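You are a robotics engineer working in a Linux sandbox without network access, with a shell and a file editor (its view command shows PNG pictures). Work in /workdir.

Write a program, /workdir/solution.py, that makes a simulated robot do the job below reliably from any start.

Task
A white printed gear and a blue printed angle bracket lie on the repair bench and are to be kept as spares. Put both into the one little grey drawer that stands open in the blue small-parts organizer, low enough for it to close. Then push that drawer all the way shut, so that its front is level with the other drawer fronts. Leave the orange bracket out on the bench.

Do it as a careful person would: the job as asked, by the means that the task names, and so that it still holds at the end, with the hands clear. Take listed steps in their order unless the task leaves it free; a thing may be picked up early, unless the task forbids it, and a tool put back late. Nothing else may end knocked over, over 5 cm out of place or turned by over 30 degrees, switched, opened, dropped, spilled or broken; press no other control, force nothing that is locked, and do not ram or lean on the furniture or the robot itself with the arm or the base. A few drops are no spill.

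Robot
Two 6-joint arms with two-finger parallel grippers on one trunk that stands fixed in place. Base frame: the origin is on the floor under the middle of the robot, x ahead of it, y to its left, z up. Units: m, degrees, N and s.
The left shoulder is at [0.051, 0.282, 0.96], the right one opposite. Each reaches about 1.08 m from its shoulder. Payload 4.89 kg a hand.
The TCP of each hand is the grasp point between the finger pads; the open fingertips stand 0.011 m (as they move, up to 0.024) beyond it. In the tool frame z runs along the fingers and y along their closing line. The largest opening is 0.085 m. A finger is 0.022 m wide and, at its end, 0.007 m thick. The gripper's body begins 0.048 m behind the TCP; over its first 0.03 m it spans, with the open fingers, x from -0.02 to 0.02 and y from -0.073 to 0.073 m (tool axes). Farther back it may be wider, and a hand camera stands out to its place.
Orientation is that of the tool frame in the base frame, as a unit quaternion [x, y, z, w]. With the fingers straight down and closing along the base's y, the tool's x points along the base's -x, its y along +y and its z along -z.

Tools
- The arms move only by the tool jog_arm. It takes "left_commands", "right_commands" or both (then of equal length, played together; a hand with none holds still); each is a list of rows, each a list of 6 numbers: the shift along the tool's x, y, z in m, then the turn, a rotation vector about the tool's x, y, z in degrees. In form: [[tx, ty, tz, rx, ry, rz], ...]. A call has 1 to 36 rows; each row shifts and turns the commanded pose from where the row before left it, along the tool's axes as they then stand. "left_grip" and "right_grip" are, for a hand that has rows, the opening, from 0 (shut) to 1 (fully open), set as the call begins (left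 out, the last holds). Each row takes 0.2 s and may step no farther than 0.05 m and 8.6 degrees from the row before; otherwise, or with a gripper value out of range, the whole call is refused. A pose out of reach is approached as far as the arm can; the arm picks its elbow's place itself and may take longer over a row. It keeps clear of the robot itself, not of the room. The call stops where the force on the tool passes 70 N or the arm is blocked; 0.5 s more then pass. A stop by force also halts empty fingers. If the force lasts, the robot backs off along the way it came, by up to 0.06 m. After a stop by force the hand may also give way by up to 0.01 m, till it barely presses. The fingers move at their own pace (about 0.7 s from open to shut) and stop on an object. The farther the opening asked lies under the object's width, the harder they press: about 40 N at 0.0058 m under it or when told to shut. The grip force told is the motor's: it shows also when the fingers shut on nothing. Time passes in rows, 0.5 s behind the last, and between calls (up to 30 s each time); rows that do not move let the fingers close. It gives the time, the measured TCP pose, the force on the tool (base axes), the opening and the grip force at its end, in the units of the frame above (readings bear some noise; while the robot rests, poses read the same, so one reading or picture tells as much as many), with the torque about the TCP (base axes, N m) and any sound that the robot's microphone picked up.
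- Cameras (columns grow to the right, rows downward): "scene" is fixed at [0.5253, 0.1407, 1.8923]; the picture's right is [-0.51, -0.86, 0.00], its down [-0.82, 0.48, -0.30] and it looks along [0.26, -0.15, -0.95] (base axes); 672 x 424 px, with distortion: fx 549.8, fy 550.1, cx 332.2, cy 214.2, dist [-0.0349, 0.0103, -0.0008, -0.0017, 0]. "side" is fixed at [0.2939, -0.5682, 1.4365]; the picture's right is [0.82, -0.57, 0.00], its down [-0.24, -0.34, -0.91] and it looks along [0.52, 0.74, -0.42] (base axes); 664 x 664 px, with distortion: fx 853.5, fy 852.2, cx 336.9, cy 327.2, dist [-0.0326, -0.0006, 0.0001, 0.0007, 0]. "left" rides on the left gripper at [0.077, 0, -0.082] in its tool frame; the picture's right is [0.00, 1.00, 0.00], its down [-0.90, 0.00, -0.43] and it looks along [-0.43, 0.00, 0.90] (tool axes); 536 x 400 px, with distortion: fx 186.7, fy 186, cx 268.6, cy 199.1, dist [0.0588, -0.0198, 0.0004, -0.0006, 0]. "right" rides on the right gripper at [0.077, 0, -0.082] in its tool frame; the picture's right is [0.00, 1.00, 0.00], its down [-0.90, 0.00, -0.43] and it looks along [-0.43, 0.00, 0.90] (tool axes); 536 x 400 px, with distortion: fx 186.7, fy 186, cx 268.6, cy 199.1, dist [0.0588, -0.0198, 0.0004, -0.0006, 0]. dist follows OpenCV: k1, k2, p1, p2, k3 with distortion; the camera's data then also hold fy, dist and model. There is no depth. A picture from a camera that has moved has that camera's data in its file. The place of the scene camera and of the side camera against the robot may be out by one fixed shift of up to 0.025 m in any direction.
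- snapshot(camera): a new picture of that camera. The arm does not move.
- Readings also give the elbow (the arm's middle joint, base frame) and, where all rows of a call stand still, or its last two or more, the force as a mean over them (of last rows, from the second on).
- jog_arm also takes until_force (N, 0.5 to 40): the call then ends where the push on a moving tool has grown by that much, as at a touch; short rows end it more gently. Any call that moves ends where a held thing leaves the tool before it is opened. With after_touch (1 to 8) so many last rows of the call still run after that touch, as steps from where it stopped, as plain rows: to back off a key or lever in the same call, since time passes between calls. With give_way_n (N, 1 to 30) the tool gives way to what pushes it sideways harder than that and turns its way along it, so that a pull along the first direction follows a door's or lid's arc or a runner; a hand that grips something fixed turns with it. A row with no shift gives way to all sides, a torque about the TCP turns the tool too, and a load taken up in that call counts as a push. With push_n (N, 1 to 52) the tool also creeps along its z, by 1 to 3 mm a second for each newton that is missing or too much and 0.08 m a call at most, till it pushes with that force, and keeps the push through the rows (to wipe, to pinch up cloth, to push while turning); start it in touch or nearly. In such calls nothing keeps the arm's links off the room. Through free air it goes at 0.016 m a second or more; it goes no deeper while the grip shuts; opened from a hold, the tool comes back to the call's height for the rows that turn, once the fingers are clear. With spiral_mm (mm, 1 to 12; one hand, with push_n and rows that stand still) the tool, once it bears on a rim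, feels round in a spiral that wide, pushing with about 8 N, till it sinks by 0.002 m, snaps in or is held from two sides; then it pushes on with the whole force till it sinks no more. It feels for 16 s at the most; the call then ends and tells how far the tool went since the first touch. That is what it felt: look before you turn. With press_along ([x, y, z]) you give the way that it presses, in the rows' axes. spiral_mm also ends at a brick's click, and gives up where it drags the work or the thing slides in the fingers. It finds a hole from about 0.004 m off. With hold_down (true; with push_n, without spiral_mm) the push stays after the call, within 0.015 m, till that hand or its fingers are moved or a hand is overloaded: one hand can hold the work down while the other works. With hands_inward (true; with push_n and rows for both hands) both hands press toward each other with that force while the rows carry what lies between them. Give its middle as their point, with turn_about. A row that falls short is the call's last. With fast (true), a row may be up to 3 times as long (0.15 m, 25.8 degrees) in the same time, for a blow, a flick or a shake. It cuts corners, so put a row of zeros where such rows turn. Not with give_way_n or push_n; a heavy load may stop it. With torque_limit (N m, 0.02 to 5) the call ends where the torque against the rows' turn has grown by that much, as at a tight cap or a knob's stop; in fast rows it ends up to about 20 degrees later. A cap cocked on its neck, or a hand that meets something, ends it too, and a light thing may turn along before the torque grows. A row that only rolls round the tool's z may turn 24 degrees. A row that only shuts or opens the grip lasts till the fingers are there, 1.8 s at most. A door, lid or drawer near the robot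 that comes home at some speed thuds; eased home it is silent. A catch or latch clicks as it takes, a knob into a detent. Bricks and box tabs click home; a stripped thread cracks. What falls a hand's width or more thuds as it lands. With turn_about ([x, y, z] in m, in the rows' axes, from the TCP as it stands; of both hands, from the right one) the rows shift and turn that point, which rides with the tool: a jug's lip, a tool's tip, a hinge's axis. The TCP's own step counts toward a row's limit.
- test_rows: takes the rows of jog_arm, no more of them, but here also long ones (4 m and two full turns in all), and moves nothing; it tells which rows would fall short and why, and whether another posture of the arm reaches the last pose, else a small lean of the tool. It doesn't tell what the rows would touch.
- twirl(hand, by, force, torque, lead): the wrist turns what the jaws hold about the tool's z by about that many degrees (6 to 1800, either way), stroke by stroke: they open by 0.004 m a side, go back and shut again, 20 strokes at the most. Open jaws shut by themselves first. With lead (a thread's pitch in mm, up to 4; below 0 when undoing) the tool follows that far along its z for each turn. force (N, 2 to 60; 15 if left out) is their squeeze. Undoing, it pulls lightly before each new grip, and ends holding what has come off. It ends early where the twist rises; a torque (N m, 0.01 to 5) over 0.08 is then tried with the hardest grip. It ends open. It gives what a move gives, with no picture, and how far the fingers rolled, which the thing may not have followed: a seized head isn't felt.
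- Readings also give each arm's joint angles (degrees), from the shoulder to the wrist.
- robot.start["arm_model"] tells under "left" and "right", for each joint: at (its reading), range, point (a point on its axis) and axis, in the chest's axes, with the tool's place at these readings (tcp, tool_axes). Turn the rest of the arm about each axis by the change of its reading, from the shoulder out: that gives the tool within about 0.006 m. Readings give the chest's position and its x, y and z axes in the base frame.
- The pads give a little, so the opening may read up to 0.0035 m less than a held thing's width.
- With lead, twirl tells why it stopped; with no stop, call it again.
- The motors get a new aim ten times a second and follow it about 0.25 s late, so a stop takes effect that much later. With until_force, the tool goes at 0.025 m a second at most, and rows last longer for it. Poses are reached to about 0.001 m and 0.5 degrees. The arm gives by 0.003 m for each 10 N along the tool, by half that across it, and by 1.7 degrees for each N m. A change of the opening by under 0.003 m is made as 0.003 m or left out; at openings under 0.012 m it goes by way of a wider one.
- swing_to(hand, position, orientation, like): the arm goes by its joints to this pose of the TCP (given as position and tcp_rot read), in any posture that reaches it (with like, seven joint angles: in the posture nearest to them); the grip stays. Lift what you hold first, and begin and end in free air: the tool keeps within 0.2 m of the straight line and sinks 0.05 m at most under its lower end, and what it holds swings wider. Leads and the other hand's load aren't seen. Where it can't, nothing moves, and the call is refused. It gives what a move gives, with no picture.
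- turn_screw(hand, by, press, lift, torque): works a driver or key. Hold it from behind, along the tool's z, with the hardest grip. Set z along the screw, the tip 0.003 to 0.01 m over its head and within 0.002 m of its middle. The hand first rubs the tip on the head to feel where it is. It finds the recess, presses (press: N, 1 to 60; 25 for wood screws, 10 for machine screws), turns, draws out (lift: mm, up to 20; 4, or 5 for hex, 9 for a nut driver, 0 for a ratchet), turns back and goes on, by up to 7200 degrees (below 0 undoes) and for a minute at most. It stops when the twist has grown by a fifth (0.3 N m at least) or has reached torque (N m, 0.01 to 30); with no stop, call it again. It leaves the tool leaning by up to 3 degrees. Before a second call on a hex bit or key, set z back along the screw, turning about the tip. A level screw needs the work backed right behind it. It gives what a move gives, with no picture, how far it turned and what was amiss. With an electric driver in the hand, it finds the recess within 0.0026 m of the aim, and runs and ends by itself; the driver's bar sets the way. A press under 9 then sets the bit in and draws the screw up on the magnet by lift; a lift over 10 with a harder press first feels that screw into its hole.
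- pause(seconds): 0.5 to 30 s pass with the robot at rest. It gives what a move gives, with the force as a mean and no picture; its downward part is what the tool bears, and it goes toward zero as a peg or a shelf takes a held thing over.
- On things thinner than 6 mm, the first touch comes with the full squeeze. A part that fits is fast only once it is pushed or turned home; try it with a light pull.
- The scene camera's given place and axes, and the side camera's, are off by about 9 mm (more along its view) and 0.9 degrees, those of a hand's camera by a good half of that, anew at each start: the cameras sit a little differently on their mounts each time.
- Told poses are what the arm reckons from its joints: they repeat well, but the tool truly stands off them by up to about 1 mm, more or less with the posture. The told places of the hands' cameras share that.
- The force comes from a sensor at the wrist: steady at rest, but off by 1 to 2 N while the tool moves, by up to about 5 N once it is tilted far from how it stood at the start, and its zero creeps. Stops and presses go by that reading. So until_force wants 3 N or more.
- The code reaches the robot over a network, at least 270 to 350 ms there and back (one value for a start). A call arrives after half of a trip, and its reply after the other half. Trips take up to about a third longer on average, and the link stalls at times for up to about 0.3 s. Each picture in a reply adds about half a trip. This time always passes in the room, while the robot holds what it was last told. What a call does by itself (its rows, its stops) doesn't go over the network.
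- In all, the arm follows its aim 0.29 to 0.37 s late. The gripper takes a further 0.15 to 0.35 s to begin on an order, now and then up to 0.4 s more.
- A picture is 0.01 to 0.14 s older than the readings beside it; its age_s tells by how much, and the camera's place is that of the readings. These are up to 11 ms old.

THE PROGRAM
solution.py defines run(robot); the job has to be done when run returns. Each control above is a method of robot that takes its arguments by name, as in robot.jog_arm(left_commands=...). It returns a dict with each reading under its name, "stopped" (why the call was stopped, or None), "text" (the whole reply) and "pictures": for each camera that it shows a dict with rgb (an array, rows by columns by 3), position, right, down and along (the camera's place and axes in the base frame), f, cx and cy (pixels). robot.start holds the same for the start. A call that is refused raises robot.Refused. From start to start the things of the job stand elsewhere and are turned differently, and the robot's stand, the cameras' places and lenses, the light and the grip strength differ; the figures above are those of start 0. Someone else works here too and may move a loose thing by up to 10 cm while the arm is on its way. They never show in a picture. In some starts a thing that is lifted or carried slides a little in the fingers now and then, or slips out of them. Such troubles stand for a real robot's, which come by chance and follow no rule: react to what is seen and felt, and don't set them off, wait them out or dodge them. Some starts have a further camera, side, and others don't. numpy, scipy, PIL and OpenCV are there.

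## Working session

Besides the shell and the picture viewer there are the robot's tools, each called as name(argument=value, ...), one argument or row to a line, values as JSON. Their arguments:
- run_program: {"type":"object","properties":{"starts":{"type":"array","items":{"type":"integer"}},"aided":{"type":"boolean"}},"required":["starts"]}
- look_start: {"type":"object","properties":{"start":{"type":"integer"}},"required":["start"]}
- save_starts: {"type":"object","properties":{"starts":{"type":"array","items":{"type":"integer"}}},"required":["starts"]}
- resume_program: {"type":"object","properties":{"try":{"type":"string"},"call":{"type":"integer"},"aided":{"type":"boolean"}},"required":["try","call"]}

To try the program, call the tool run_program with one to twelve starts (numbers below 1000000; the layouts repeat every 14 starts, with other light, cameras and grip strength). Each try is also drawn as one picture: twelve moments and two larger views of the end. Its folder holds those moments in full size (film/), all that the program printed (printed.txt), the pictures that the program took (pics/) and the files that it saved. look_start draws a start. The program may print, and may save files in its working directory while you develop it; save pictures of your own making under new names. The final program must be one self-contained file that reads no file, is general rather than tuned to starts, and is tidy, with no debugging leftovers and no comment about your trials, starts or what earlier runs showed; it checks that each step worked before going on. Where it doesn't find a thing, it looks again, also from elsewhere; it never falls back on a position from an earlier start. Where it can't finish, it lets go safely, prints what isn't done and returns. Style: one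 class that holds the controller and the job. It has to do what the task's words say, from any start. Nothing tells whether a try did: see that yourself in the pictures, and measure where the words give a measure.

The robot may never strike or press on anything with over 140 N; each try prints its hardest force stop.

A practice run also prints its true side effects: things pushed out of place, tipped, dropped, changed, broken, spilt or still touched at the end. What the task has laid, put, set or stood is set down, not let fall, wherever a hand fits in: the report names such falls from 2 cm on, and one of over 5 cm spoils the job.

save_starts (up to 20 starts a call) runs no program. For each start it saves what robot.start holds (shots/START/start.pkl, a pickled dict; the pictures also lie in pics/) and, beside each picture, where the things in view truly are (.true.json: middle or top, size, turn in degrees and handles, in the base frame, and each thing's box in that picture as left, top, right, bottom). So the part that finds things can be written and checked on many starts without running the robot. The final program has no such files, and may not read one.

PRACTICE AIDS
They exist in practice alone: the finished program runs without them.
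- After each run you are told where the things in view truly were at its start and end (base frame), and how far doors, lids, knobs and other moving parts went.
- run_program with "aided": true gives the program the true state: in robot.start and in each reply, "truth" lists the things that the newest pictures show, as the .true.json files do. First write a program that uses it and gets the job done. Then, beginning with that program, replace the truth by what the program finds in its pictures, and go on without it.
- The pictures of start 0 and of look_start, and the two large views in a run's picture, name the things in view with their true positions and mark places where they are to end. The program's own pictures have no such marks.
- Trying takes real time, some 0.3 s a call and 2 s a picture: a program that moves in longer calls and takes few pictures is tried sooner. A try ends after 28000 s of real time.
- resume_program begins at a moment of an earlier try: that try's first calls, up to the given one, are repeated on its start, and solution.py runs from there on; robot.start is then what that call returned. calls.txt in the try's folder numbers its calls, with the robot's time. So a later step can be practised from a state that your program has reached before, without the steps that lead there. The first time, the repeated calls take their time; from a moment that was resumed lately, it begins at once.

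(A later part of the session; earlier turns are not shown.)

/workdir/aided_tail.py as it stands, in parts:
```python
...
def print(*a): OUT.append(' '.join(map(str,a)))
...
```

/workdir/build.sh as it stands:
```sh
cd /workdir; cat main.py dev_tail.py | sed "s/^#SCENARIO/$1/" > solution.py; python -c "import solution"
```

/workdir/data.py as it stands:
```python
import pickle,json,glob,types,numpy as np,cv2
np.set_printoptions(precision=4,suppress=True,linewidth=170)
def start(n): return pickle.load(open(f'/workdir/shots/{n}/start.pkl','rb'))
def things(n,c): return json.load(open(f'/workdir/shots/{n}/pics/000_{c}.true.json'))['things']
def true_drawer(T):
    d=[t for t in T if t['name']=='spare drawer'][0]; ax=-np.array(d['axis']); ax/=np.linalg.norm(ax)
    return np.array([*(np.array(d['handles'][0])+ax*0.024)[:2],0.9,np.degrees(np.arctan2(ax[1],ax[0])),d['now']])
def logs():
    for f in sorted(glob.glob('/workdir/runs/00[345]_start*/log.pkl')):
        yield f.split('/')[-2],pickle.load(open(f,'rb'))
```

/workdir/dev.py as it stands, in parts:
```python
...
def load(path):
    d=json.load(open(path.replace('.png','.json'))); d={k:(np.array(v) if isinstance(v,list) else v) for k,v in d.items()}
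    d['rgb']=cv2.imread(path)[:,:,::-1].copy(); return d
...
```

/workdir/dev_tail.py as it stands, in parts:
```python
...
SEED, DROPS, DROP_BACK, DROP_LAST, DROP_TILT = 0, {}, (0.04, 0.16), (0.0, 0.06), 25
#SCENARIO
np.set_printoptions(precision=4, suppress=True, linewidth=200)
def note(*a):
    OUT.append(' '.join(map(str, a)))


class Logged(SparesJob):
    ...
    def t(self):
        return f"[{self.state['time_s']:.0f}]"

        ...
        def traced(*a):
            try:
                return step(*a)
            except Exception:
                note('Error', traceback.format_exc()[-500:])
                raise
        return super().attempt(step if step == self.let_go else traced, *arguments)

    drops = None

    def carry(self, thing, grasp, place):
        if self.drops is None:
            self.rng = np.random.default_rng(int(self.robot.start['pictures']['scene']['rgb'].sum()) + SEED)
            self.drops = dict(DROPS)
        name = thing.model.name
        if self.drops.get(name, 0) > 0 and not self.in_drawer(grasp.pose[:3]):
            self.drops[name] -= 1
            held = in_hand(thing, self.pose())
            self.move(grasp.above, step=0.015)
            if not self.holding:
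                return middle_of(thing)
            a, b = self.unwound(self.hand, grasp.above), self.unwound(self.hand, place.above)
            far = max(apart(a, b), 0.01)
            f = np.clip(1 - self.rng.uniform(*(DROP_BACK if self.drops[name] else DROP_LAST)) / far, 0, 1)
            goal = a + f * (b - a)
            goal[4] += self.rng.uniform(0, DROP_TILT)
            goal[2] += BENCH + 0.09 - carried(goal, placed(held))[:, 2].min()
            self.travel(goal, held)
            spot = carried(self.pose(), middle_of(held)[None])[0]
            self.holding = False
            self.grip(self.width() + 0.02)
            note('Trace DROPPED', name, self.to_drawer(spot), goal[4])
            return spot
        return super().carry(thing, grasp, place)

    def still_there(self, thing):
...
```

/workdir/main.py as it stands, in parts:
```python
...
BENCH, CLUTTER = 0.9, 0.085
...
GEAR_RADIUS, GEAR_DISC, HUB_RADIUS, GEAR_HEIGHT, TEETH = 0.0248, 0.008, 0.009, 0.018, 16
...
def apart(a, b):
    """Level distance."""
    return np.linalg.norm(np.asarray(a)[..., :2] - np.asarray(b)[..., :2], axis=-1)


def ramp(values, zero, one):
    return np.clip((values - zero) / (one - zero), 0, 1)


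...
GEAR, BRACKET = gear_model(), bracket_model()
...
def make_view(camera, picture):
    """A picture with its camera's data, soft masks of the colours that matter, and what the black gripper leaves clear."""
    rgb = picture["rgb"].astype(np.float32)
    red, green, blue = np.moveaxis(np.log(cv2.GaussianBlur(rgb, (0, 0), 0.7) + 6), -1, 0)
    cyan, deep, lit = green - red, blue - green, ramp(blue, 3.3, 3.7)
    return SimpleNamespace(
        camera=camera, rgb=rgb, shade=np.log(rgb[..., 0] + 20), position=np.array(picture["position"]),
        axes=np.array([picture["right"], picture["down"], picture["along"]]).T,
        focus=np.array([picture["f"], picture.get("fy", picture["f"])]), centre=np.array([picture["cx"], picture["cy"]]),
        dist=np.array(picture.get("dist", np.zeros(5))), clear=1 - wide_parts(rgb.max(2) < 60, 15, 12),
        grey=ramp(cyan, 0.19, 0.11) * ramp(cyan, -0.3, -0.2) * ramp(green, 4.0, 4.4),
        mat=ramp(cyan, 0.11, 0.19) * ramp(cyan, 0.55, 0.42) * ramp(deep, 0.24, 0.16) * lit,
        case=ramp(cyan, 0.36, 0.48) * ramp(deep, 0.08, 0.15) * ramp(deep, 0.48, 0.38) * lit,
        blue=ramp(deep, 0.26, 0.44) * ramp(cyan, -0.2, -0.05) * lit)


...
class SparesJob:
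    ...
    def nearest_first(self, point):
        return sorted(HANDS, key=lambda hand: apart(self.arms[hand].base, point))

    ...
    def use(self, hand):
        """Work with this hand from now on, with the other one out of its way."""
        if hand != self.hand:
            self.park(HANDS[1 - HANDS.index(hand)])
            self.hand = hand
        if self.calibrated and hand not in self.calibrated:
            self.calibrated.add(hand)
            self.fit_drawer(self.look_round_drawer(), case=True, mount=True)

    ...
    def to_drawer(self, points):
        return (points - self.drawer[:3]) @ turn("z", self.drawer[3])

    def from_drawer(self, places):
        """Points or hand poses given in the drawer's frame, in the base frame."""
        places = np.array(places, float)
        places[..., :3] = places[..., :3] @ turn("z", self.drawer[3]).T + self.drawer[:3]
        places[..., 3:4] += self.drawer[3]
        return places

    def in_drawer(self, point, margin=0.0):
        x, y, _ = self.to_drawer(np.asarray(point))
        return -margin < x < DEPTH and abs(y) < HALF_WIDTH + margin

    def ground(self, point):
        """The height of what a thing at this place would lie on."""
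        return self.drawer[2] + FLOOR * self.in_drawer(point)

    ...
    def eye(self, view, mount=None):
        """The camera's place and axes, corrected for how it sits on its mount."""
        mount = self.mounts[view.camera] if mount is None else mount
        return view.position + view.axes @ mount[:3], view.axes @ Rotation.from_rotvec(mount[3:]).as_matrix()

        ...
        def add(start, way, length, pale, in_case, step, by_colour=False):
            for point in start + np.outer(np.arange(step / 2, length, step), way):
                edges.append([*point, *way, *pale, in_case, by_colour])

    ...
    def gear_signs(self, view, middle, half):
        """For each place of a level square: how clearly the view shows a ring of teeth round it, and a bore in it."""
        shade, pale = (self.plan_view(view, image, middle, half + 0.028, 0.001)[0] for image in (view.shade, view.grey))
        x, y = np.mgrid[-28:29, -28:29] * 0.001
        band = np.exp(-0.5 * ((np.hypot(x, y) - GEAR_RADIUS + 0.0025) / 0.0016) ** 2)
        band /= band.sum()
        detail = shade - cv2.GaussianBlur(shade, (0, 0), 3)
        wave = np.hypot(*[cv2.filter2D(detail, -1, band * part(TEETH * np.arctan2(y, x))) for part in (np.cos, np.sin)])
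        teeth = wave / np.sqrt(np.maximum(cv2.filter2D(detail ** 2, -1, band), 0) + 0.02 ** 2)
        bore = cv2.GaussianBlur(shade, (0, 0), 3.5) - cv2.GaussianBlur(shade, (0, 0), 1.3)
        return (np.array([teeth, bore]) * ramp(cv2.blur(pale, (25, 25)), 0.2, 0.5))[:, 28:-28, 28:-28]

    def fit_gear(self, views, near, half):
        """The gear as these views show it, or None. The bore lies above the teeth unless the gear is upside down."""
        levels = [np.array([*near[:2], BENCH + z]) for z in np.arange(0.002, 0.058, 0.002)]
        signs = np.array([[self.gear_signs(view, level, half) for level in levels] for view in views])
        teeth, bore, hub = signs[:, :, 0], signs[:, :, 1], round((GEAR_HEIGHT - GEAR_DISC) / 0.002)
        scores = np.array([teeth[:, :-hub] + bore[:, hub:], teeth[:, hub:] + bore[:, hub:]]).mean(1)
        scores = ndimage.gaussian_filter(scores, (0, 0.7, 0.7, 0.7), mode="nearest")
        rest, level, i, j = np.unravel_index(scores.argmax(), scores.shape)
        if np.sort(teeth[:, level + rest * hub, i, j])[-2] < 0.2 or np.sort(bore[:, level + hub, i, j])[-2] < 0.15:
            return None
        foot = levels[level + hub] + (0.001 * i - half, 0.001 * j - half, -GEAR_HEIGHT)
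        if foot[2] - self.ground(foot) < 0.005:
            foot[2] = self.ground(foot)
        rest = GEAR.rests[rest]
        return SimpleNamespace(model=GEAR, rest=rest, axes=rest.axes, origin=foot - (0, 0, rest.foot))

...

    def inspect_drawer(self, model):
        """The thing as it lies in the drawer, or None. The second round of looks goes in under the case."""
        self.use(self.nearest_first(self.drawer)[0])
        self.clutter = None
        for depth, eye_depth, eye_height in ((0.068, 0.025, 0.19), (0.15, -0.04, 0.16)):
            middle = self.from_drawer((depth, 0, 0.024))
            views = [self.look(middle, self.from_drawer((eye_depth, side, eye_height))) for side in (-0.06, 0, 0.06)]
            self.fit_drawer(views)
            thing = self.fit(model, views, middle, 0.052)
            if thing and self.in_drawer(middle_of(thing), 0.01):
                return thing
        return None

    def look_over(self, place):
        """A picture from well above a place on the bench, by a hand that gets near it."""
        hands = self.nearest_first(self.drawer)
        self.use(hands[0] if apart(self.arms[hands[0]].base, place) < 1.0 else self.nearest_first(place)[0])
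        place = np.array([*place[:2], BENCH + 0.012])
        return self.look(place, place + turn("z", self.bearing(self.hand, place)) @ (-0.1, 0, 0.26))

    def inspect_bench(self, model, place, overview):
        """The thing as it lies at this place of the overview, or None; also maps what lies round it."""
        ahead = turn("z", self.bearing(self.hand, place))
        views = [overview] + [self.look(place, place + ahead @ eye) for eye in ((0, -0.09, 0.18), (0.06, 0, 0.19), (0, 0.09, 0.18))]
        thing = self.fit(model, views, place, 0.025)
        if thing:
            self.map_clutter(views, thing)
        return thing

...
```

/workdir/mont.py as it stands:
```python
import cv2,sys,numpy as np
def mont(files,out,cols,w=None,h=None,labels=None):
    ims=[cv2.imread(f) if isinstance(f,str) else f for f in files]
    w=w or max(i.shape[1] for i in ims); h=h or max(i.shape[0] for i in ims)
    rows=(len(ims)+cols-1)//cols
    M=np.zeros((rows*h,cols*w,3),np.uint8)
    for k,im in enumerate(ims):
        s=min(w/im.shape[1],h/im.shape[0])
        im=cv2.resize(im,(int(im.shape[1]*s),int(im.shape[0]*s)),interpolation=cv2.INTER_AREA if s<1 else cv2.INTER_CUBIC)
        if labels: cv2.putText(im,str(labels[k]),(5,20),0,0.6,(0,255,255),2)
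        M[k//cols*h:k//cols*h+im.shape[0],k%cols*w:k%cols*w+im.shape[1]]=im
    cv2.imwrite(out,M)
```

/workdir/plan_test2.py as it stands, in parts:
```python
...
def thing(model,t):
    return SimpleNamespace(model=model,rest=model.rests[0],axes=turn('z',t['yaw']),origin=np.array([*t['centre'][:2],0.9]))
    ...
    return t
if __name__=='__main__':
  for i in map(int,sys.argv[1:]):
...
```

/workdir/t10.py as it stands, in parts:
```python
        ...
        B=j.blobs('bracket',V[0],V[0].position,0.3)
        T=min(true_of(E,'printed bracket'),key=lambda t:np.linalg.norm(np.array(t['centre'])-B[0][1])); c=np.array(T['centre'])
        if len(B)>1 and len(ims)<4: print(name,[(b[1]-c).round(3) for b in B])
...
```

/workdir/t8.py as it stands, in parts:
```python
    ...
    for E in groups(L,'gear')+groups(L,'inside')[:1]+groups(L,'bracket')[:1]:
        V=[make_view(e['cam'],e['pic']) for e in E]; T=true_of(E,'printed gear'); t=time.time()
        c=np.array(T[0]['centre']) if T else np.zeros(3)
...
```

View /workdir/v/a.png

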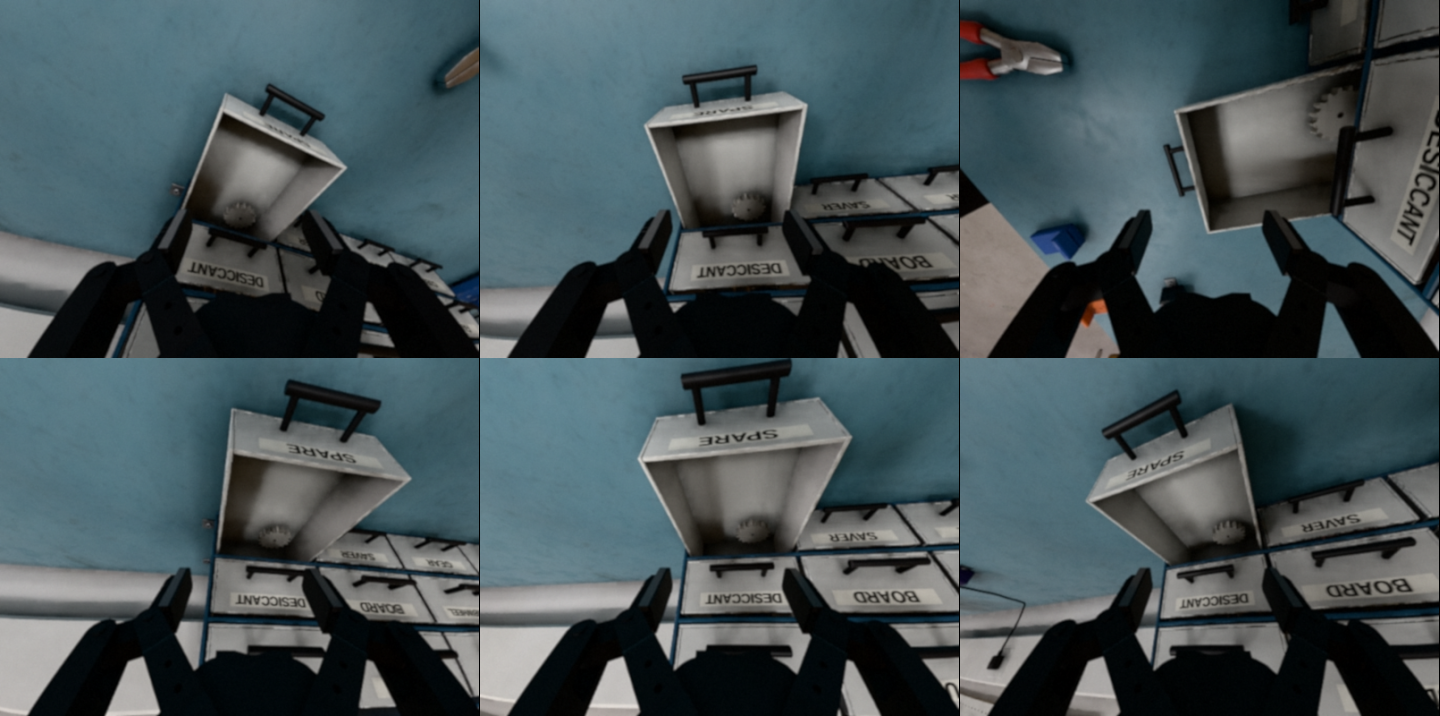

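```bash
cd /workdir && cat > t15.py <<'EOF'
import pickle,glob,types,sys
from main import *
import data
np.set_printoptions(precision=2,suppress=True,linewidth=170)
j=SparesJob(types.SimpleNamespace(start=data.start(0)))
def groups(f,key):
    L=pickle.load(open(f,'rb')); G=[];cur=[]
    for e in L:
        if key(e['tag']): 
            cur.append(e)
            if len(cur)==3: G.append(cur); cur=[]
        else: cur=[]
    return G
def report(views,near,half):
    levels = [np.array([*near[:2], BENCH + z]) for z in np.arange(0.002, 0.058, 0.002)]
    signs = np.array([[j.gear_signs(view, level, half) for level in levels] for view in views])
    teeth, bore, hub = signs[:, :, 0], signs[:, :, 1], 5
    scores = np.array([teeth[:, :-hub] + bore[:, hub:], teeth[:, hub:] + bore[:, hub:]]).mean(1)
    scores = ndimage.gaussian_filter(scores, (0, 0.7, 0.7, 0.7), mode="nearest")
    rest, level, i, k = np.unravel_index(scores.argmax(), scores.shape)
    foot = levels[level + hub] + (0.001 * i - half, 0.001 * k - half, -GEAR_HEIGHT)
    return rest,j.to_drawer(foot)*1000,teeth[:, level + rest * hub, i, k],bore[:, level + hub, i, k],round(scores.max(),2)
if __name__=='__main__':
  for r,n in (('010_start13',4),('010_start5',4),('010_start2',2),('010_start3',1)):
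    for g in groups(f'runs/{r}/log.pkl',lambda t:'inspect_drawer' in t and 'round' not in t)[:n]:
        j.drawer=g[0]['drawer']; j.mounts=g[0]['mounts']; views=[make_view(e['cam'],e['pic']) for e in g]
        eyes=np.array([j.to_drawer(j.eye(v)[0]) for v in views])*100
        T=[j.to_drawer(np.array(t['centre']))*1000 for e in g for t in e['truth'] if t['name']=='printed gear']
        T=[t for t in T if abs(t[1])<65 and t[0]>0]
        print(r,'f',views[0].focus[0],'eye',eyes[:,0].round(),eyes[:,2].round(),'true',T[0][:2].round() if T else None,*report(views,j.from_drawer((0.11,0,0.024)),0.085))
  for f in sorted(glob.glob('runs/008*/log.pkl'))[:8]:
    g=groups(f,lambda t:'round_drawer' in t)[0]; L=pickle.load(open(f,'rb')); e=L[4]
    j.drawer=e['drawer']; j.mounts=e['mounts']; views=[make_view(e['cam'],e['pic']) for e in g]
    print('empty',*report(views,j.from_drawer((0.11,0,0.024)),0.085))
EOF
python t15.py
```

```text
010_start13 f 186.7 eye [-3. -4.  2.] [20. 20. 20.] true [152.  23.] 1 [ 9.58 -4.02 33.98] [0.19 0.22 0.02] [0.26 0.29 0.05] 0.31
010_start13 f 186.7 eye [-6. -6. -6.] [17. 17. 17.] true [152.  23.] 1 [ 27.91 -29.52   7.98] [0.19 0.2  0.21] [0.25 0.21 0.17] 0.34
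010_start13 f 186.7 eye [2. 2. 2.] [24. 24. 20.] true [151.  23.] 1 [187.73 -24.21  37.98] [0.17 0.21 0.15] [ 0.39  0.37 -0.  ] 0.37
010_start13 f 186.7 eye [-5. -6. -6.] [17. 17. 17.] true [152.  23.] 1 [ 27.91 -29.52   7.98] [0.17 0.21 0.2 ] [0.24 0.21 0.17] 0.33
010_start5 f 186.7 eye [-1.  3.  2.] [18. 21. 21.] true [129. -24.] 0 [128.99 -22.01   9.98] [0.47 0.49 0.5 ] [0.26 0.65 0.75] 0.79
010_start5 f 186.7 eye [-3. -3. -3.] [16. 16. 16.] true [129. -24.] 0 [129.99 -22.01   7.98] [0.4  0.4  0.37] [0.23 0.38 0.44] 0.49
010_start5 f 186.7 eye [-2.  3.  2.] [18. 21. 21.] true [129. -24.] 0 [127.99 -22.01   9.98] [0.47 0.39 0.5 ] [0.31 0.52 0.76] 0.75
010_start5 f 186.7 eye [-3. -3. -3.] [16. 16. 16.] true [130. -24.] 0 [129.99 -22.01   7.98] [0.33 0.37 0.36] [0.22 0.31 0.5 ] 0.47
010_start2 f 186.7 eye [2. 2. 3.] [21. 21. 21.] true [137. -17.] 1 [134.94 -18.08  10.  ] [0.34 0.27 0.36] [0.5  0.5  0.45] 0.65
010_start2 f 186.7 eye [-4. -4. -6.] [15. 15. 15.] true [137. -17.] 1 [136.94 -18.09   8.  ] [0.46 0.47 0.43] [0.28 0.34 0.17] 0.48
010_start3 f 186.7 eye [3. 3. 1.] [23. 23. 22.] true [101.  29.] 1 [101.05  29.02   7.96] [0.5  0.52 0.54] [0.58 0.48 0.48] 0.84
empty 0 [168.5   79.63  38.02] [0.14 0.06 0.04] [-0.    0.63  0.33] 0.32
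empty 1 [ 24.54 -69.44  22.  ] [0.08 0.22 0.14] [0.11 0.29 0.14] 0.28
empty 1 [80.73 76.9  25.95] [0.02 0.23 0.05] [0.01 0.35 0.25] 0.25
empty 1 [-1.01  1.08 35.98] [0.09 0.04 0.21] [0.21 0.28 0.16] 0.28
empty 1 [167.23  78.83  38.  ] [0.04 0.15 0.06] [0.08 0.7  0.14] 0.32
empty 0 [60.11 72.08 37.98] [0.03 0.22 0.05] [0.01 0.38 0.41] 0.32
empty 1 [188.01  84.99  37.96] [0.02 0.2  0.13] [ 0.12  0.61 -0.11] 0.3
empty 1 [189.47  84.56  38.01] [0.   0.2  0.08] [ 0.03  0.52 -0.01] 0.26
```

```bash
cd /workdir && python - <<'EOF'
s=open('/workdir/main.py').read()
def rep(a,b):
    global s
    assert s.count(a)==1,(s.count(a),a)
    s=s.replace(a,b)
rep("""    cyan, deep, lit = green - red, blue - green, ramp(blue, 3.3, 3.7)
""","""    cyan, deep, lit = green - red, blue - green, ramp(blue, 3.3, 3.7)
    neutral = ramp(cyan, 0.19, 0.11) * ramp(cyan, -0.3, -0.2)
""")
rep("""        grey=ramp(cyan, 0.19, 0.11) * ramp(cyan, -0.3, -0.2) * ramp(green, 4.0, 4.4),
""","""        grey=neutral * ramp(green, 4.0, 4.4), dim_grey=neutral * lit,
""")
rep("for image in (view.shade, view.grey))","for image in (view.shade, view.dim_grey))")
open('/workdir/main.py','w').write(s)
EOF
python t15.py; python - <<'EOF'
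import pickle,cv2,numpy as np
from mont import mont
L=pickle.load(open('/workdir/runs/010_start13/log.pkl','rb'))
c=[(L[17]['pic']['rgb'],(300,230)),(L[19]['pic']['rgb'],(308,198)),(L[20]['pic']['rgb'],(304,192)),(L[21]['pic']['rgb'],(300,195))]
for im,(x,y) in c: print(im[y-3:y+3,x-8:x-3].mean((0,1)))
mont([np.clip(im[y-35:y+35,x-35:x+35,::-1]*2.0,0,255).astype(np.uint8) for im,(x,y) in c],'/workdir/v/a.png',4,280,280)
EOF
```

```text
010_start13 f 186.7 eye [-3. -4.  2.] [20. 20. 20.] true [152.  23.] 1 [151.77  23.24   7.98] [0.23 0.26 0.17] [0.17 0.19 0.55] 0.41
010_start13 f 186.7 eye [-6. -6. -6.] [17. 17. 17.] true [152.  23.] 0 [120.85 109.58  11.98] [0.   0.13 0.07] [-0.06  0.49  0.46] 0.35
010_start13 f 186.7 eye [2. 2. 2.] [24. 24. 20.] true [151.  23.] 0 [113.69  70.    37.98] [0.2  0.18 0.05] [0.7  0.12 0.32] 0.43
010_start13 f 186.7 eye [-5. -6. -6.] [17. 17. 17.] true [152.  23.] 0 [121.55 108.87  11.98] [0.03 0.14 0.13] [-0.08  0.49  0.47] 0.35
010_start5 f 186.7 eye [-1.  3.  2.] [18. 21. 21.] true [129. -24.] 0 [128.99 -22.01   9.98] [0.47 0.49 0.5 ] [0.26 0.65 0.75] 0.79
010_start5 f 186.7 eye [-3. -3. -3.] [16. 16. 16.] true [129. -24.] 1 [ 24.96 -58.94  -6.02] [0.12 0.13 0.16] [0.49 0.38 0.42] 0.5
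010_start5 f 186.7 eye [-2.  3.  2.] [18. 21. 21.] true [129. -24.] 0 [127.99 -22.01   9.98] [0.47 0.39 0.5 ] [0.31 0.52 0.76] 0.75
010_start5 f 186.7 eye [-3. -3. -3.] [16. 16. 16.] true [130. -24.] 1 [25.04 60.06 -6.02] [0.17 0.07 0.1 ] [0.47 0.53 0.46] 0.54
010_start2 f 186.7 eye [2. 2. 3.] [21. 21. 21.] true [137. -17.] 1 [134.94 -18.08  10.  ] [0.34 0.27 0.36] [0.5  0.5  0.45] 0.65
010_start2 f 186.7 eye [-4. -4. -6.] [15. 15. 15.] true [137. -17.] 1 [136.94 -18.09   8.  ] [0.46 0.47 0.43] [0.28 0.34 0.17] 0.48
010_start3 f 186.7 eye [3. 3. 1.] [23. 23. 22.] true [101.  29.] 1 [101.05  29.02   7.96] [0.5  0.52 0.54] [0.58 0.48 0.48] 0.84
empty 0 [168.5   79.63  38.02] [0.14 0.12 0.04] [-0.    0.64  0.36] 0.35
empty 0 [153.52  78.71  38.  ] [0.11 0.12 0.01] [0.38 0.12 0.35] 0.3
empty 0 [79.73 77.9  25.95] [0.08 0.18 0.07] [0.01 0.33 0.29] 0.28
empty 1 [-1.01  1.08 35.98] [0.09 0.04 0.21] [0.21 0.28 0.16] 0.28
empty 0 [168.23  78.83  38.  ] [0.07 0.11 0.05] [0.07 0.75 0.04] 0.32
empty 0 [60.11 72.08 37.98] [0.03 0.22 0.09] [0.01 0.38 0.41] 0.33
empty 1 [65.01 82.   37.96] [0.22 0.01 0.07] [0.42 0.02 0.38] 0.32
empty 1 [189.47  84.56  38.01] [0.02 0.2  0.08] [ 0.16  0.52 -0.01] 0.3
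[84.73333333 81.6        76.43333333]
[80.4        77.33333333 72.3       ]
[88.5 85.  79.7]
[89.13333333 86.5        80.53333333]
```

View /workdir/v/a.png

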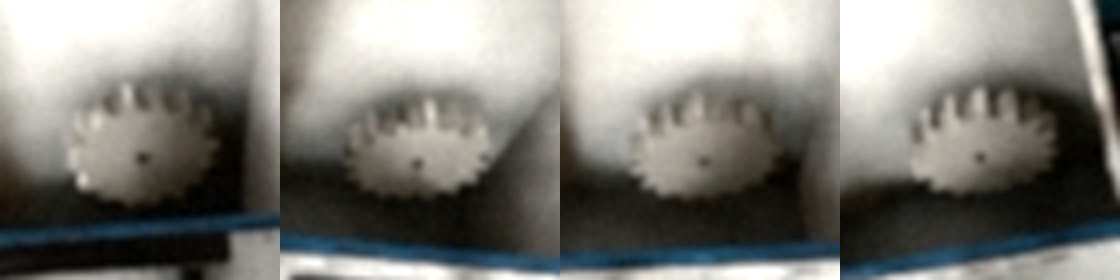

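```bash
cd /workdir && python - <<'EOF'
s=open('/workdir/main.py').read()
def rep(a,b):
    global s
    assert s.count(a)==1,(s.count(a),a)
    s=s.replace(a,b)
rep("""        bore = cv2.GaussianBlur(shade, (0, 0), 3.5) - cv2.GaussianBlur(shade, (0, 0), 1.3)
""","""        soft = cv2.GaussianBlur(shade, (0, 0), 1.2)
        bore = cv2.erode(soft, np.uint8(np.abs(np.hypot(x, y) - 0.0055) < 0.0005)[21:-21, 21:-21]) - soft
        bore = np.clip(bore, -0.1, 0.4)
""")
open('/workdir/main.py','w').write(s)
EOF
cat > t16.py <<'EOF'
from t15 import *
import os
def cases():
    for f in sorted(glob.glob('runs/00[6-9]*/log.pkl')+glob.glob('runs/01*/log.pkl')):
        L=pickle.load(open(f,'rb')); name=f.split('/')[1]; n=0; seen=[]
        for i in range(len(L)-2):
            g=L[i:i+3]
            kind='drawer' if all('inspect_drawer' in e['tag'] and 'round' not in e['tag'] for e in g) else 'bench' if all('inspect_bench' in e['tag'] for e in g) else 'empty' if i==1 else None
            if not kind or i<n or not g[0].get('truth'): continue
            n=i+3; e=L[4] if kind=='empty' else g[0]
            j.drawer=e['drawer']; j.mounts=e['mounts']
            if kind=='bench' and L[i-1]['tag'].count('look_over'): g=[L[i-1]]+g
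            views=[make_view(e['cam'],e['pic']) for e in g]
            T=[(np.array(t['centre']),t['tilt']) for e in g[::-1] for t in e['truth'] if t['name']=='printed gear']
            eye=j.to_drawer(j.eye(views[-2])[0])
            if kind=='bench':
                look=np.mean([j.eye(v)[0] for v in views[-3:]],0)
                T=[t for t in T if apart(t[0],look)<0.08 and not j.in_drawer(t[0])]
                near=T[0][0]+0.004 if T else look; half=0.025
            else:
                T=[t for t in T if j.in_drawer(t[0])]
                deep=eye[2]<0.18
                near=j.from_drawer((0.15 if deep else 0.068,0,0.024)); half=0.052
                T=[t for t in T if np.abs(t[0]-near)[:2].max()<half-0.002]
                if any(t['name']=='printed bracket' and j.in_drawer(t['centre']) for e in g for t in e['truth']): kind='both'
            key=(kind,round(near[0],2),bool(T))
            if seen.count(key)>=2: continue
            seen.append(key)
            yield name,kind,views,near,half,T[0] if T else None
if __name__=='__main__':
  R=[]
  for k,(name,kind,views,near,half,T) in enumerate(cases()):
    if k%2!=int(sys.argv[1]): continue
    rest,foot,teeth,bore,score=report(views,near,half)
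    err=None if T is None else foot-j.to_drawer(T[0]-(0,0,0.009))*1000
    R.append((name,kind,T is not None,err,T is not None and (T[1]>90)==bool(rest),teeth,bore,score))
  pickle.dump(R,open(f'v/r{sys.argv[1]}.pkl','wb'))
EOF
cat > t17.py <<'EOF'
import pickle,numpy as np
np.set_printoptions(precision=2,suppress=True)
R=pickle.load(open('v/r0.pkl','rb'))+pickle.load(open('v/r1.pkl','rb'))
P=sorted([r for r in R if r[2]],key=lambda r:r[-1]); N=sorted([r for r in R if not r[2]],key=lambda r:-r[-1])
print(len(P),len(N))
for r in P[:10]: print('P',r[0],r[1],r[3].round(0),r[4],r[5],r[6],r[7])
print('bad:')
for r in P[10:]:
    if not r[4] or np.abs(r[3]).max()>3.5: print('P',r[0],r[1],r[3].round(0),r[4],r[5],r[6],r[7])
for r in N[:8]: print('N',r[0],r[1],r[5],r[6],r[7])
EOF
export OMP_NUM_THREADS=1; (python t16.py 0 & python t16.py 1; wait); python t17.py
```

```text
105 111
P 010_start13 drawer [-0. -0.  0.] True [0.31 0.3  0.35] [-0.01  0.03  0.01] 0.18
P 010_start13 drawer [-0. -0.  0.] True [0.24 0.28 0.36] [-0.01  0.13  0.09] 0.2
P 010_start2 drawer [ 0. -1.  0.] True [0.47 0.48 0.41] [0.38 0.4  0.21] 0.44
P 010_start5 drawer [1. 2. 0.] True [0.41 0.45 0.4 ] [0.28 0.37 0.4 ] 0.45
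P 010_start5 drawer [-2.  2.  2.] True [0.45 0.43 0.41] [0.31 0.4  0.4 ] 0.48
P 010_start3 both [-4. -0. -1.] True [0.2  0.3  0.27] [0.4 0.4 0.4] 0.59
P 009_start6 both [ 1. -1.  0.] True [0.38 0.05 0.35] [0.4 0.4 0.4] 0.6
P 008_start20 both [-1.  1.  0.] True [0.47 0.14 0.51] [0.4 0.4 0.4] 0.65
P 008_start13 drawer [-0. -0.  2.] True [0.5  0.48 0.51] [0.4 0.4 0.4] 0.69
P 007_start1 drawer [-1. -1.  2.] True [0.47 0.48 0.44] [0.4 0.4 0.4] 0.71
bad:
P 008_start8 drawer [-4. -0.  2.] True [0.4  0.53 0.51] [0.4 0.4 0.4] 0.73
P 007_start6 drawer [ 0. -1.  4.] True [0.48 0.49 0.49] [0.4 0.4 0.4] 0.75
P 008_start21 both [1. 0. 4.] True [0.5  0.5  0.52] [0.4 0.4 0.4] 0.78
P 008_start21 drawer [2. 0. 4.] True [0.48 0.53 0.53] [0.4 0.4 0.4] 0.8
N 010_start5 drawer [0.09 0.13 0.1 ] [0.28 0.2  0.33] 0.26
N 010_start5 drawer [0.05 0.35 0.24] [-0.1  0.4 -0.1] 0.25
N 010_start5 both [0.02 0.35 0.23] [-0.1  0.4 -0.1] 0.24
N 010_start2 drawer [0.21 0.17 0.18] [ 0.4 -0.1 -0.1] 0.21
N 009_start13 empty [0.17 0.2  0.14] [ 0.12  0.25 -0.1 ] 0.2
N 009_start3 both [0.13 0.19 0.19] [0.04 0.07 0.03] 0.19
N 010_start2 both [0.13 0.18 0.09] [-0.05  0.4  -0.1 ] 0.19
N 008_start13 empty [0.18 0.2  0.18] [ 0.13  0.15 -0.1 ] 0.18
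```

```bash
cd /workdir && python - <<'EOF'
s=open('/workdir/main.py').read()
def rep(a,b):
    global s
    assert s.count(a)==1,(s.count(a),a)
    s=s.replace(a,b)
rep("""        bore = np.clip(bore, -0.1, 0.4)
        return (np.array([teeth, bore]) *""","""        return (np.array([teeth, 0.5 * np.maximum(bore, -0.1)]) *""")
open('/workdir/main.py','w').write(s)
EOF
export OMP_NUM_THREADS=1; (python t16.py 0 & python t16.py 1; wait); python t17.py; python - <<'EOF'
import pickle,numpy as np
R=pickle.load(open('/workdir/v/r0.pkl','rb'))+pickle.load(open('/workdir/v/r1.pkl','rb'))
for name,f in (('teeth mean',lambda r:r[5].mean()),('teeth median',lambda r:np.median(r[5])),('sum',lambda r:r[5].mean()+r[6].mean()),('median sum',lambda r:np.median(r[5]+r[6]))):
    print(name,np.round(sorted(f(r) for r in R if r[2] and r[1]!='both')[:4],2),np.round(sorted(f(r) for r in R if not r[2])[-5:],2))
EOF
```

```text
105 111
P 010_start13 drawer [-0. -0.  0.] True [0.31 0.3  0.35] [-0.01  0.01  0.  ] 0.2
P 010_start13 drawer [-0. -0.  0.] True [0.24 0.28 0.36] [-0.01  0.07  0.05] 0.2
P 010_start2 drawer [ 0. -1.  0.] True [0.47 0.48 0.41] [0.19 0.23 0.11] 0.37
P 010_start5 drawer [1. 2. 0.] True [0.41 0.45 0.4 ] [0.14 0.18 0.27] 0.38
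P 010_start5 drawer [-2.  2.  2.] True [0.45 0.43 0.41] [0.15 0.26 0.24] 0.4
P 008_start13 drawer [-0. -0.  2.] True [0.5  0.48 0.51] [0.22 0.23 0.24] 0.55
P 009_start6 both [ 1. -1.  0.] True [0.38 0.05 0.35] [0.39 0.45 0.49] 0.56
P 010_start13 bench [0. 0. 0.] True [0.43 0.51 0.51 0.47] [0.16 0.23 0.36 0.3 ] 0.6
P 009_start13 bench [-1. -1.  0.] True [0.46 0.5  0.49 0.49] [0.16 0.29 0.37 0.3 ] 0.61
P 009_start13 bench [ 1. -1.  0.] True [0.44 0.51 0.52 0.44] [0.19 0.3  0.4  0.26] 0.61
bad:
P 010_start3 both [-4. -0. -1.] True [0.2  0.3  0.27] [0.46 0.51 0.65] 0.61
P 008_start8 drawer [-4. -0.  2.] True [0.4  0.53 0.51] [0.26 0.45 0.45] 0.67
P 008_start21 both [1. 0. 4.] True [0.5  0.5  0.52] [0.38 0.34 0.38] 0.7
P 007_start6 drawer [ 0. -1.  4.] True [0.48 0.49 0.49] [0.31 0.48 0.5 ] 0.73
P 008_start21 drawer [2. 0. 4.] True [0.48 0.53 0.53] [0.36 0.38 0.44] 0.73
N 010_start5 drawer [0.03 0.37 0.23] [-0.05  0.43 -0.05] 0.27
N 010_start5 drawer [0.11 0.15 0.38] [-0.05 -0.05  0.51] 0.27
N 010_start5 both [0.1  0.14 0.35] [-0.05 -0.05  0.53] 0.25
N 010_start2 drawer [0.21 0.17 0.18] [ 0.27 -0.05 -0.05] 0.2
N 009_start5 drawer [0.18 0.22 0.24] [-0.02 -0.02 -0.03] 0.18
N 010_start2 both [0.18 0.17 0.15] [ 0.27 -0.05 -0.05] 0.18
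N 009_start13 empty [0.17 0.2  0.14] [ 0.06  0.13 -0.05] 0.17
N 009_start3 both [0.13 0.19 0.19] [0.02 0.03 0.02] 0.17
teeth mean [0.29 0.32 0.42 0.43] [0.21 0.21 0.21 0.21 0.23]
teeth median [0.28 0.31 0.41 0.43] [0.22 0.22 0.23 0.23 0.24]
sum [0.33 0.33 0.62 0.63] [0.22 0.25 0.32 0.34 0.35]
median sum [0.31 0.34 0.63 0.64] [0.21 0.24 0.24 0.24 0.25]
```

```bash
cd /workdir && python - <<'EOF'
s=open('/workdir/main.py').read()
def rep(a,b):
    global s
    assert s.count(a)==1,(s.count(a),a)
    s=s.replace(a,b)
def between(a,b,new):
    global s
    i=s.index(a); j=s.index(b,i)
    s=s[:i]+new+s[j:]
between("        scores = np.array([teeth[:, :-hub]","        rest = GEAR.rests[rest]",'''        scores = np.array([teeth[:, :-hub] + bore[:, hub:], teeth[:, hub:] + bore[:, hub:]])
        smooth = ndimage.gaussian_filter(scores.mean(1), (0, 0.7, 0.7, 0.7), mode="nearest")
        rest, level, i, j = np.unravel_index(smooth.argmax(), smooth.shape)
        if np.median(scores[rest, :, level, i, j]) < 0.28:
            return None
        foot = levels[level + hub] + (0.001 * i - half, 0.001 * j - half, -GEAR_HEIGHT)
        if foot[2] - self.ground(foot) < 0.0065:
            foot[2] = self.ground(foot)
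''')
open('/workdir/main.py','w').write(s)
s=open('/workdir/dev_tail.py').read()
rep('''    drops = None
''','''    drops = None
    forced = 0

    def plans(self, hand, thing, choose_place, release_tilts, extra):
        near, far = self.nearest_first(self.drawer)
        if FORCE and thing.model.name not in self.__dict__.setdefault('moved', set()):
            want = dict(far_drawer=(far, self.drawer_place), far_bench=(far, self.bench_place), near_bench=(near, self.bench_place))[FORCE]
            if (hand, choose_place) != want and self.clutter:
                return []
            found = super().plans(hand, thing, choose_place, release_tilts, extra)
            self.moved.add(thing.model.name)
            return found
        return super().plans(hand, thing, choose_place, release_tilts, extra)

    def drawer_guesses(self):
        for k, guess in enumerate(super().drawer_guesses()):
            note('Trace guess', k, guess)
            if k >= SKIP:
                yield guess
''')
rep("#SCENARIO","FORCE, SKIP = None, 0\n#SCENARIO")
open('/workdir/dev_tail.py','w').write(s)
EOF
bash build.sh "FORCE, SKIP = 'far_bench', 3"
```

```text
(no output)
```

run_program(
  starts=[4,8,13],
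  aided=true,
)

```text
start 4: the program ran to its end; ended at 317 s after 130 calls; force stops 0; side effects: none; picture: runs/011_start4/film.png
truly, at the start (base frame, m): printed gear middle [0.603, 0.037, 0.909], turned 14.0 degrees; spare compartment top [0.934, 0.146, 0.908], turned -90.0 degrees; printed bracket middle [0.698, 0.0, 0.918], turned 69.0 degrees; spare drawer middle [0.947, 0.146, 0.925], slid to 0.13 (shut 0.0, open 0.16); printed bracket middle [0.62, -0.1, 0.918], turned 180.0 degrees; pliers middle [0.668, 0.292, 0.908], turned -20.0 degrees; wire brush middle [0.643, -0.333, 0.918], turned 178.0 degrees; cross screwdriver middle [0.65, 0.55, 0.915], turned -75.0 degrees
truly, at the end (base frame, m): printed gear middle [1.071, 0.143, 0.917], turned 25.0 degrees; printed bracket middle [1.013, 0.128, 0.926], turned 90.0 degrees; spare drawer middle [1.077, 0.146, 0.925], slid to -0.0 (shut 0.0, open 0.16); wire brush middle [0.643, -0.333, 0.918], turned 178.0 degrees; ball bearing middle [0.65, -0.53, 0.903], turned 180.0 degrees; cross screwdriver middle [0.65, 0.55, 0.915], turned -75.0 degrees; pliers middle [0.668, 0.292, 0.908], turned -20.0 degrees; belt pulley middle [0.62, -0.61, 0.908], turned 180.0 degrees
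truly, parts that move: spare drawer slides from 0 (shut) to 160 (open) mm: 130 at the start, -0 to 130 on the way, -0 at the end; spring drawer slides from 0 (shut) to 160 (open) mm: 0 at the start, 0 to 0 on the way, 0 at the end; desiccant drawer slides from 0 (shut) to 160 (open) mm: 0 at the start, 0 to 0 on the way, 0 at the end; pulley drawer slides from 0 (shut) to 160 (open) mm: 0 at the start, 0 to 0 on the way, 0 at the end; board drawer slides from 0 (shut) to 160 (open) mm: 0 at the start, 0 to 0 on the way, 0 at the end; saver drawer slides from 0 (shut) to 160 (open) mm: 0 at the start, 0 to 0 on the way, 0 at the end; bearing drawer slides from 0 (shut) to 160 (open) mm: 0 at the start, 0 to 0 on the way, 0 at the end; thumbwheel drawer slides from 0 (shut) to 160 (open) mm: 0 at the start, 0 to 0 on the way, 0 at the end
Done: the gear and the bracket are in the drawer, and it is shut.

start 8: the program ran to its end; ended at 324 s after 126 calls; force stops 0; side effects: none; picture: runs/011_start8/film.png
truly, at the start (base frame, m): printed gear middle [0.625, -0.071, 0.909], turned 139.0 degrees; spare compartment top [0.934, -0.004, 0.908], turned -90.0 degrees; printed bracket middle [0.717, -0.164, 0.918], turned -140.0 degrees; spare drawer middle [0.947, -0.004, 0.925], slid to 0.13 (shut 0.0, open 0.16); printed bracket middle [0.697, -0.25, 0.918], turned 180.0 degrees; new brass nozzle middle [0.64, -0.34, 0.904], turned 180.0 degrees; pliers middle [0.668, 0.142, 0.908], turned -20.0 degrees; wire brush middle [0.643, -0.483, 0.918], turned 178.0 degrees
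truly, at the end (base frame, m): printed gear middle [1.073, -0.005, 0.917], turned 155.0 degrees; printed bracket middle [1.014, 0.011, 0.926], turned -91.0 degrees; spare drawer middle [1.077, -0.004, 0.925], slid to -0.0 (shut 0.0, open 0.16); wire brush middle [0.643, -0.483, 0.918], turned 178.0 degrees; cross screwdriver middle [0.65, 0.4, 0.915], turned -75.0 degrees; new brass nozzle middle [0.64, -0.34, 0.904], turned 180.0 degrees; printed bracket middle [0.697, -0.25, 0.918], turned 180.0 degrees; hex key set middle [0.65, 0.65, 0.914], turned -90.0 degrees
truly, parts that move: spare drawer slides from 0 (shut) to 160 (open) mm: 130 at the start, -0 to 130 on the way, -0 at the end; spring drawer slides from 0 (shut) to 160 (open) mm: 0 at the start, 0 to 0 on the way, 0 at the end; pulley drawer slides from 0 (shut) to 160 (open) mm: 0 at the start, 0 to 0 on the way, 0 at the end; desiccant drawer slides from 0 (shut) to 160 (open) mm: 0 at the start, 0 to 0 on the way, 0 at the end; board drawer slides from 0 (shut) to 160 (open) mm: 0 at the start, 0 to 0 on the way, 0 at the end; saver drawer slides from 0 (shut) to 160 (open) mm: 0 at the start, 0 to 0 on the way, 0 at the end; bearing drawer slides from 0 (shut) to 160 (open) mm: 0 at the start, 0 to 0 on the way, 0 at the end; thumbwheel drawer slides from 0 (shut) to 160 (open) mm: 0 at the start, 0 to 0 on the way, 0 at the end
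Done: the gear and the bracket are in the drawer, and it is shut.

start 13: the program ran to its end; ended at 300 s after 120 calls; force stops 0; side effects: none; picture: runs/011_start13/film.png
truly, at the start (base frame, m): printed gear middle [0.525, 0.568, 0.909], turned 158.0 degrees; spare compartment top [0.663, 0.728, 0.908], turned -45.0 degrees; printed bracket middle [0.494, 0.449, 0.918], turned 46.0 degrees; spare drawer middle [0.673, 0.738, 0.925], slid to 0.13 (shut 0.0, open 0.16); pliers middle [0.372, 0.644, 0.908], turned 25.0 degrees; printed bracket middle [0.607, 0.325, 0.918], turned -135.0 degrees
truly, at the end (base frame, m): printed gear middle [0.715, 0.787, 0.917], turned 174.0 degrees; spare compartment top [0.755, 0.82, 0.908], turned -45.0 degrees; printed bracket middle [0.767, 0.805, 0.926], turned 137.0 degrees; spare drawer middle [0.765, 0.83, 0.925], slid to -0.0 (shut 0.0, open 0.16); printed bracket middle [0.607, 0.325, 0.918], turned -135.0 degrees; pliers middle [0.372, 0.644, 0.908], turned 25.0 degrees; new brass nozzle middle [0.693, 0.283, 0.904], turned -135.0 degrees
truly, parts that move: spare drawer slides from 0 (shut) to 160 (open) mm: 130 at the start, -0 to 130 on the way, -0 at the end; test rig speed dial turns from 0 (shut) to 120 (open) degrees: 0 at the start, 0 to 0 on the way, 0 at the end; test rig power switch turns from 0 (shut) to 50 (open) degrees: -0 at the start, -0 to -0 on the way, -0 at the end; spring drawer slides from 0 (shut) to 160 (open) mm: 0 at the start, 0 to 0 on the way, 0 at the end; pulley drawer slides from 0 (shut) to 160 (open) mm: 0 at the start, 0 to 0 on the way, 0 at the end; desiccant drawer slides from 0 (shut) to 160 (open) mm: 0 at the start, 0 to 0 on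 the way, 0 at the end; board drawer slides from 0 (shut) to 160 (open) mm: 0 at the start, 0 to 0 on the way, 0 at the end; bearing drawer slides from 0 (shut) to 160 (open) mm: 0 at the start, 0 to 0 on the way, 0 at the end
Trouble: there is no clear way to take the gear
Done: the gear and the bracket are in the drawer, and it is shut.
```

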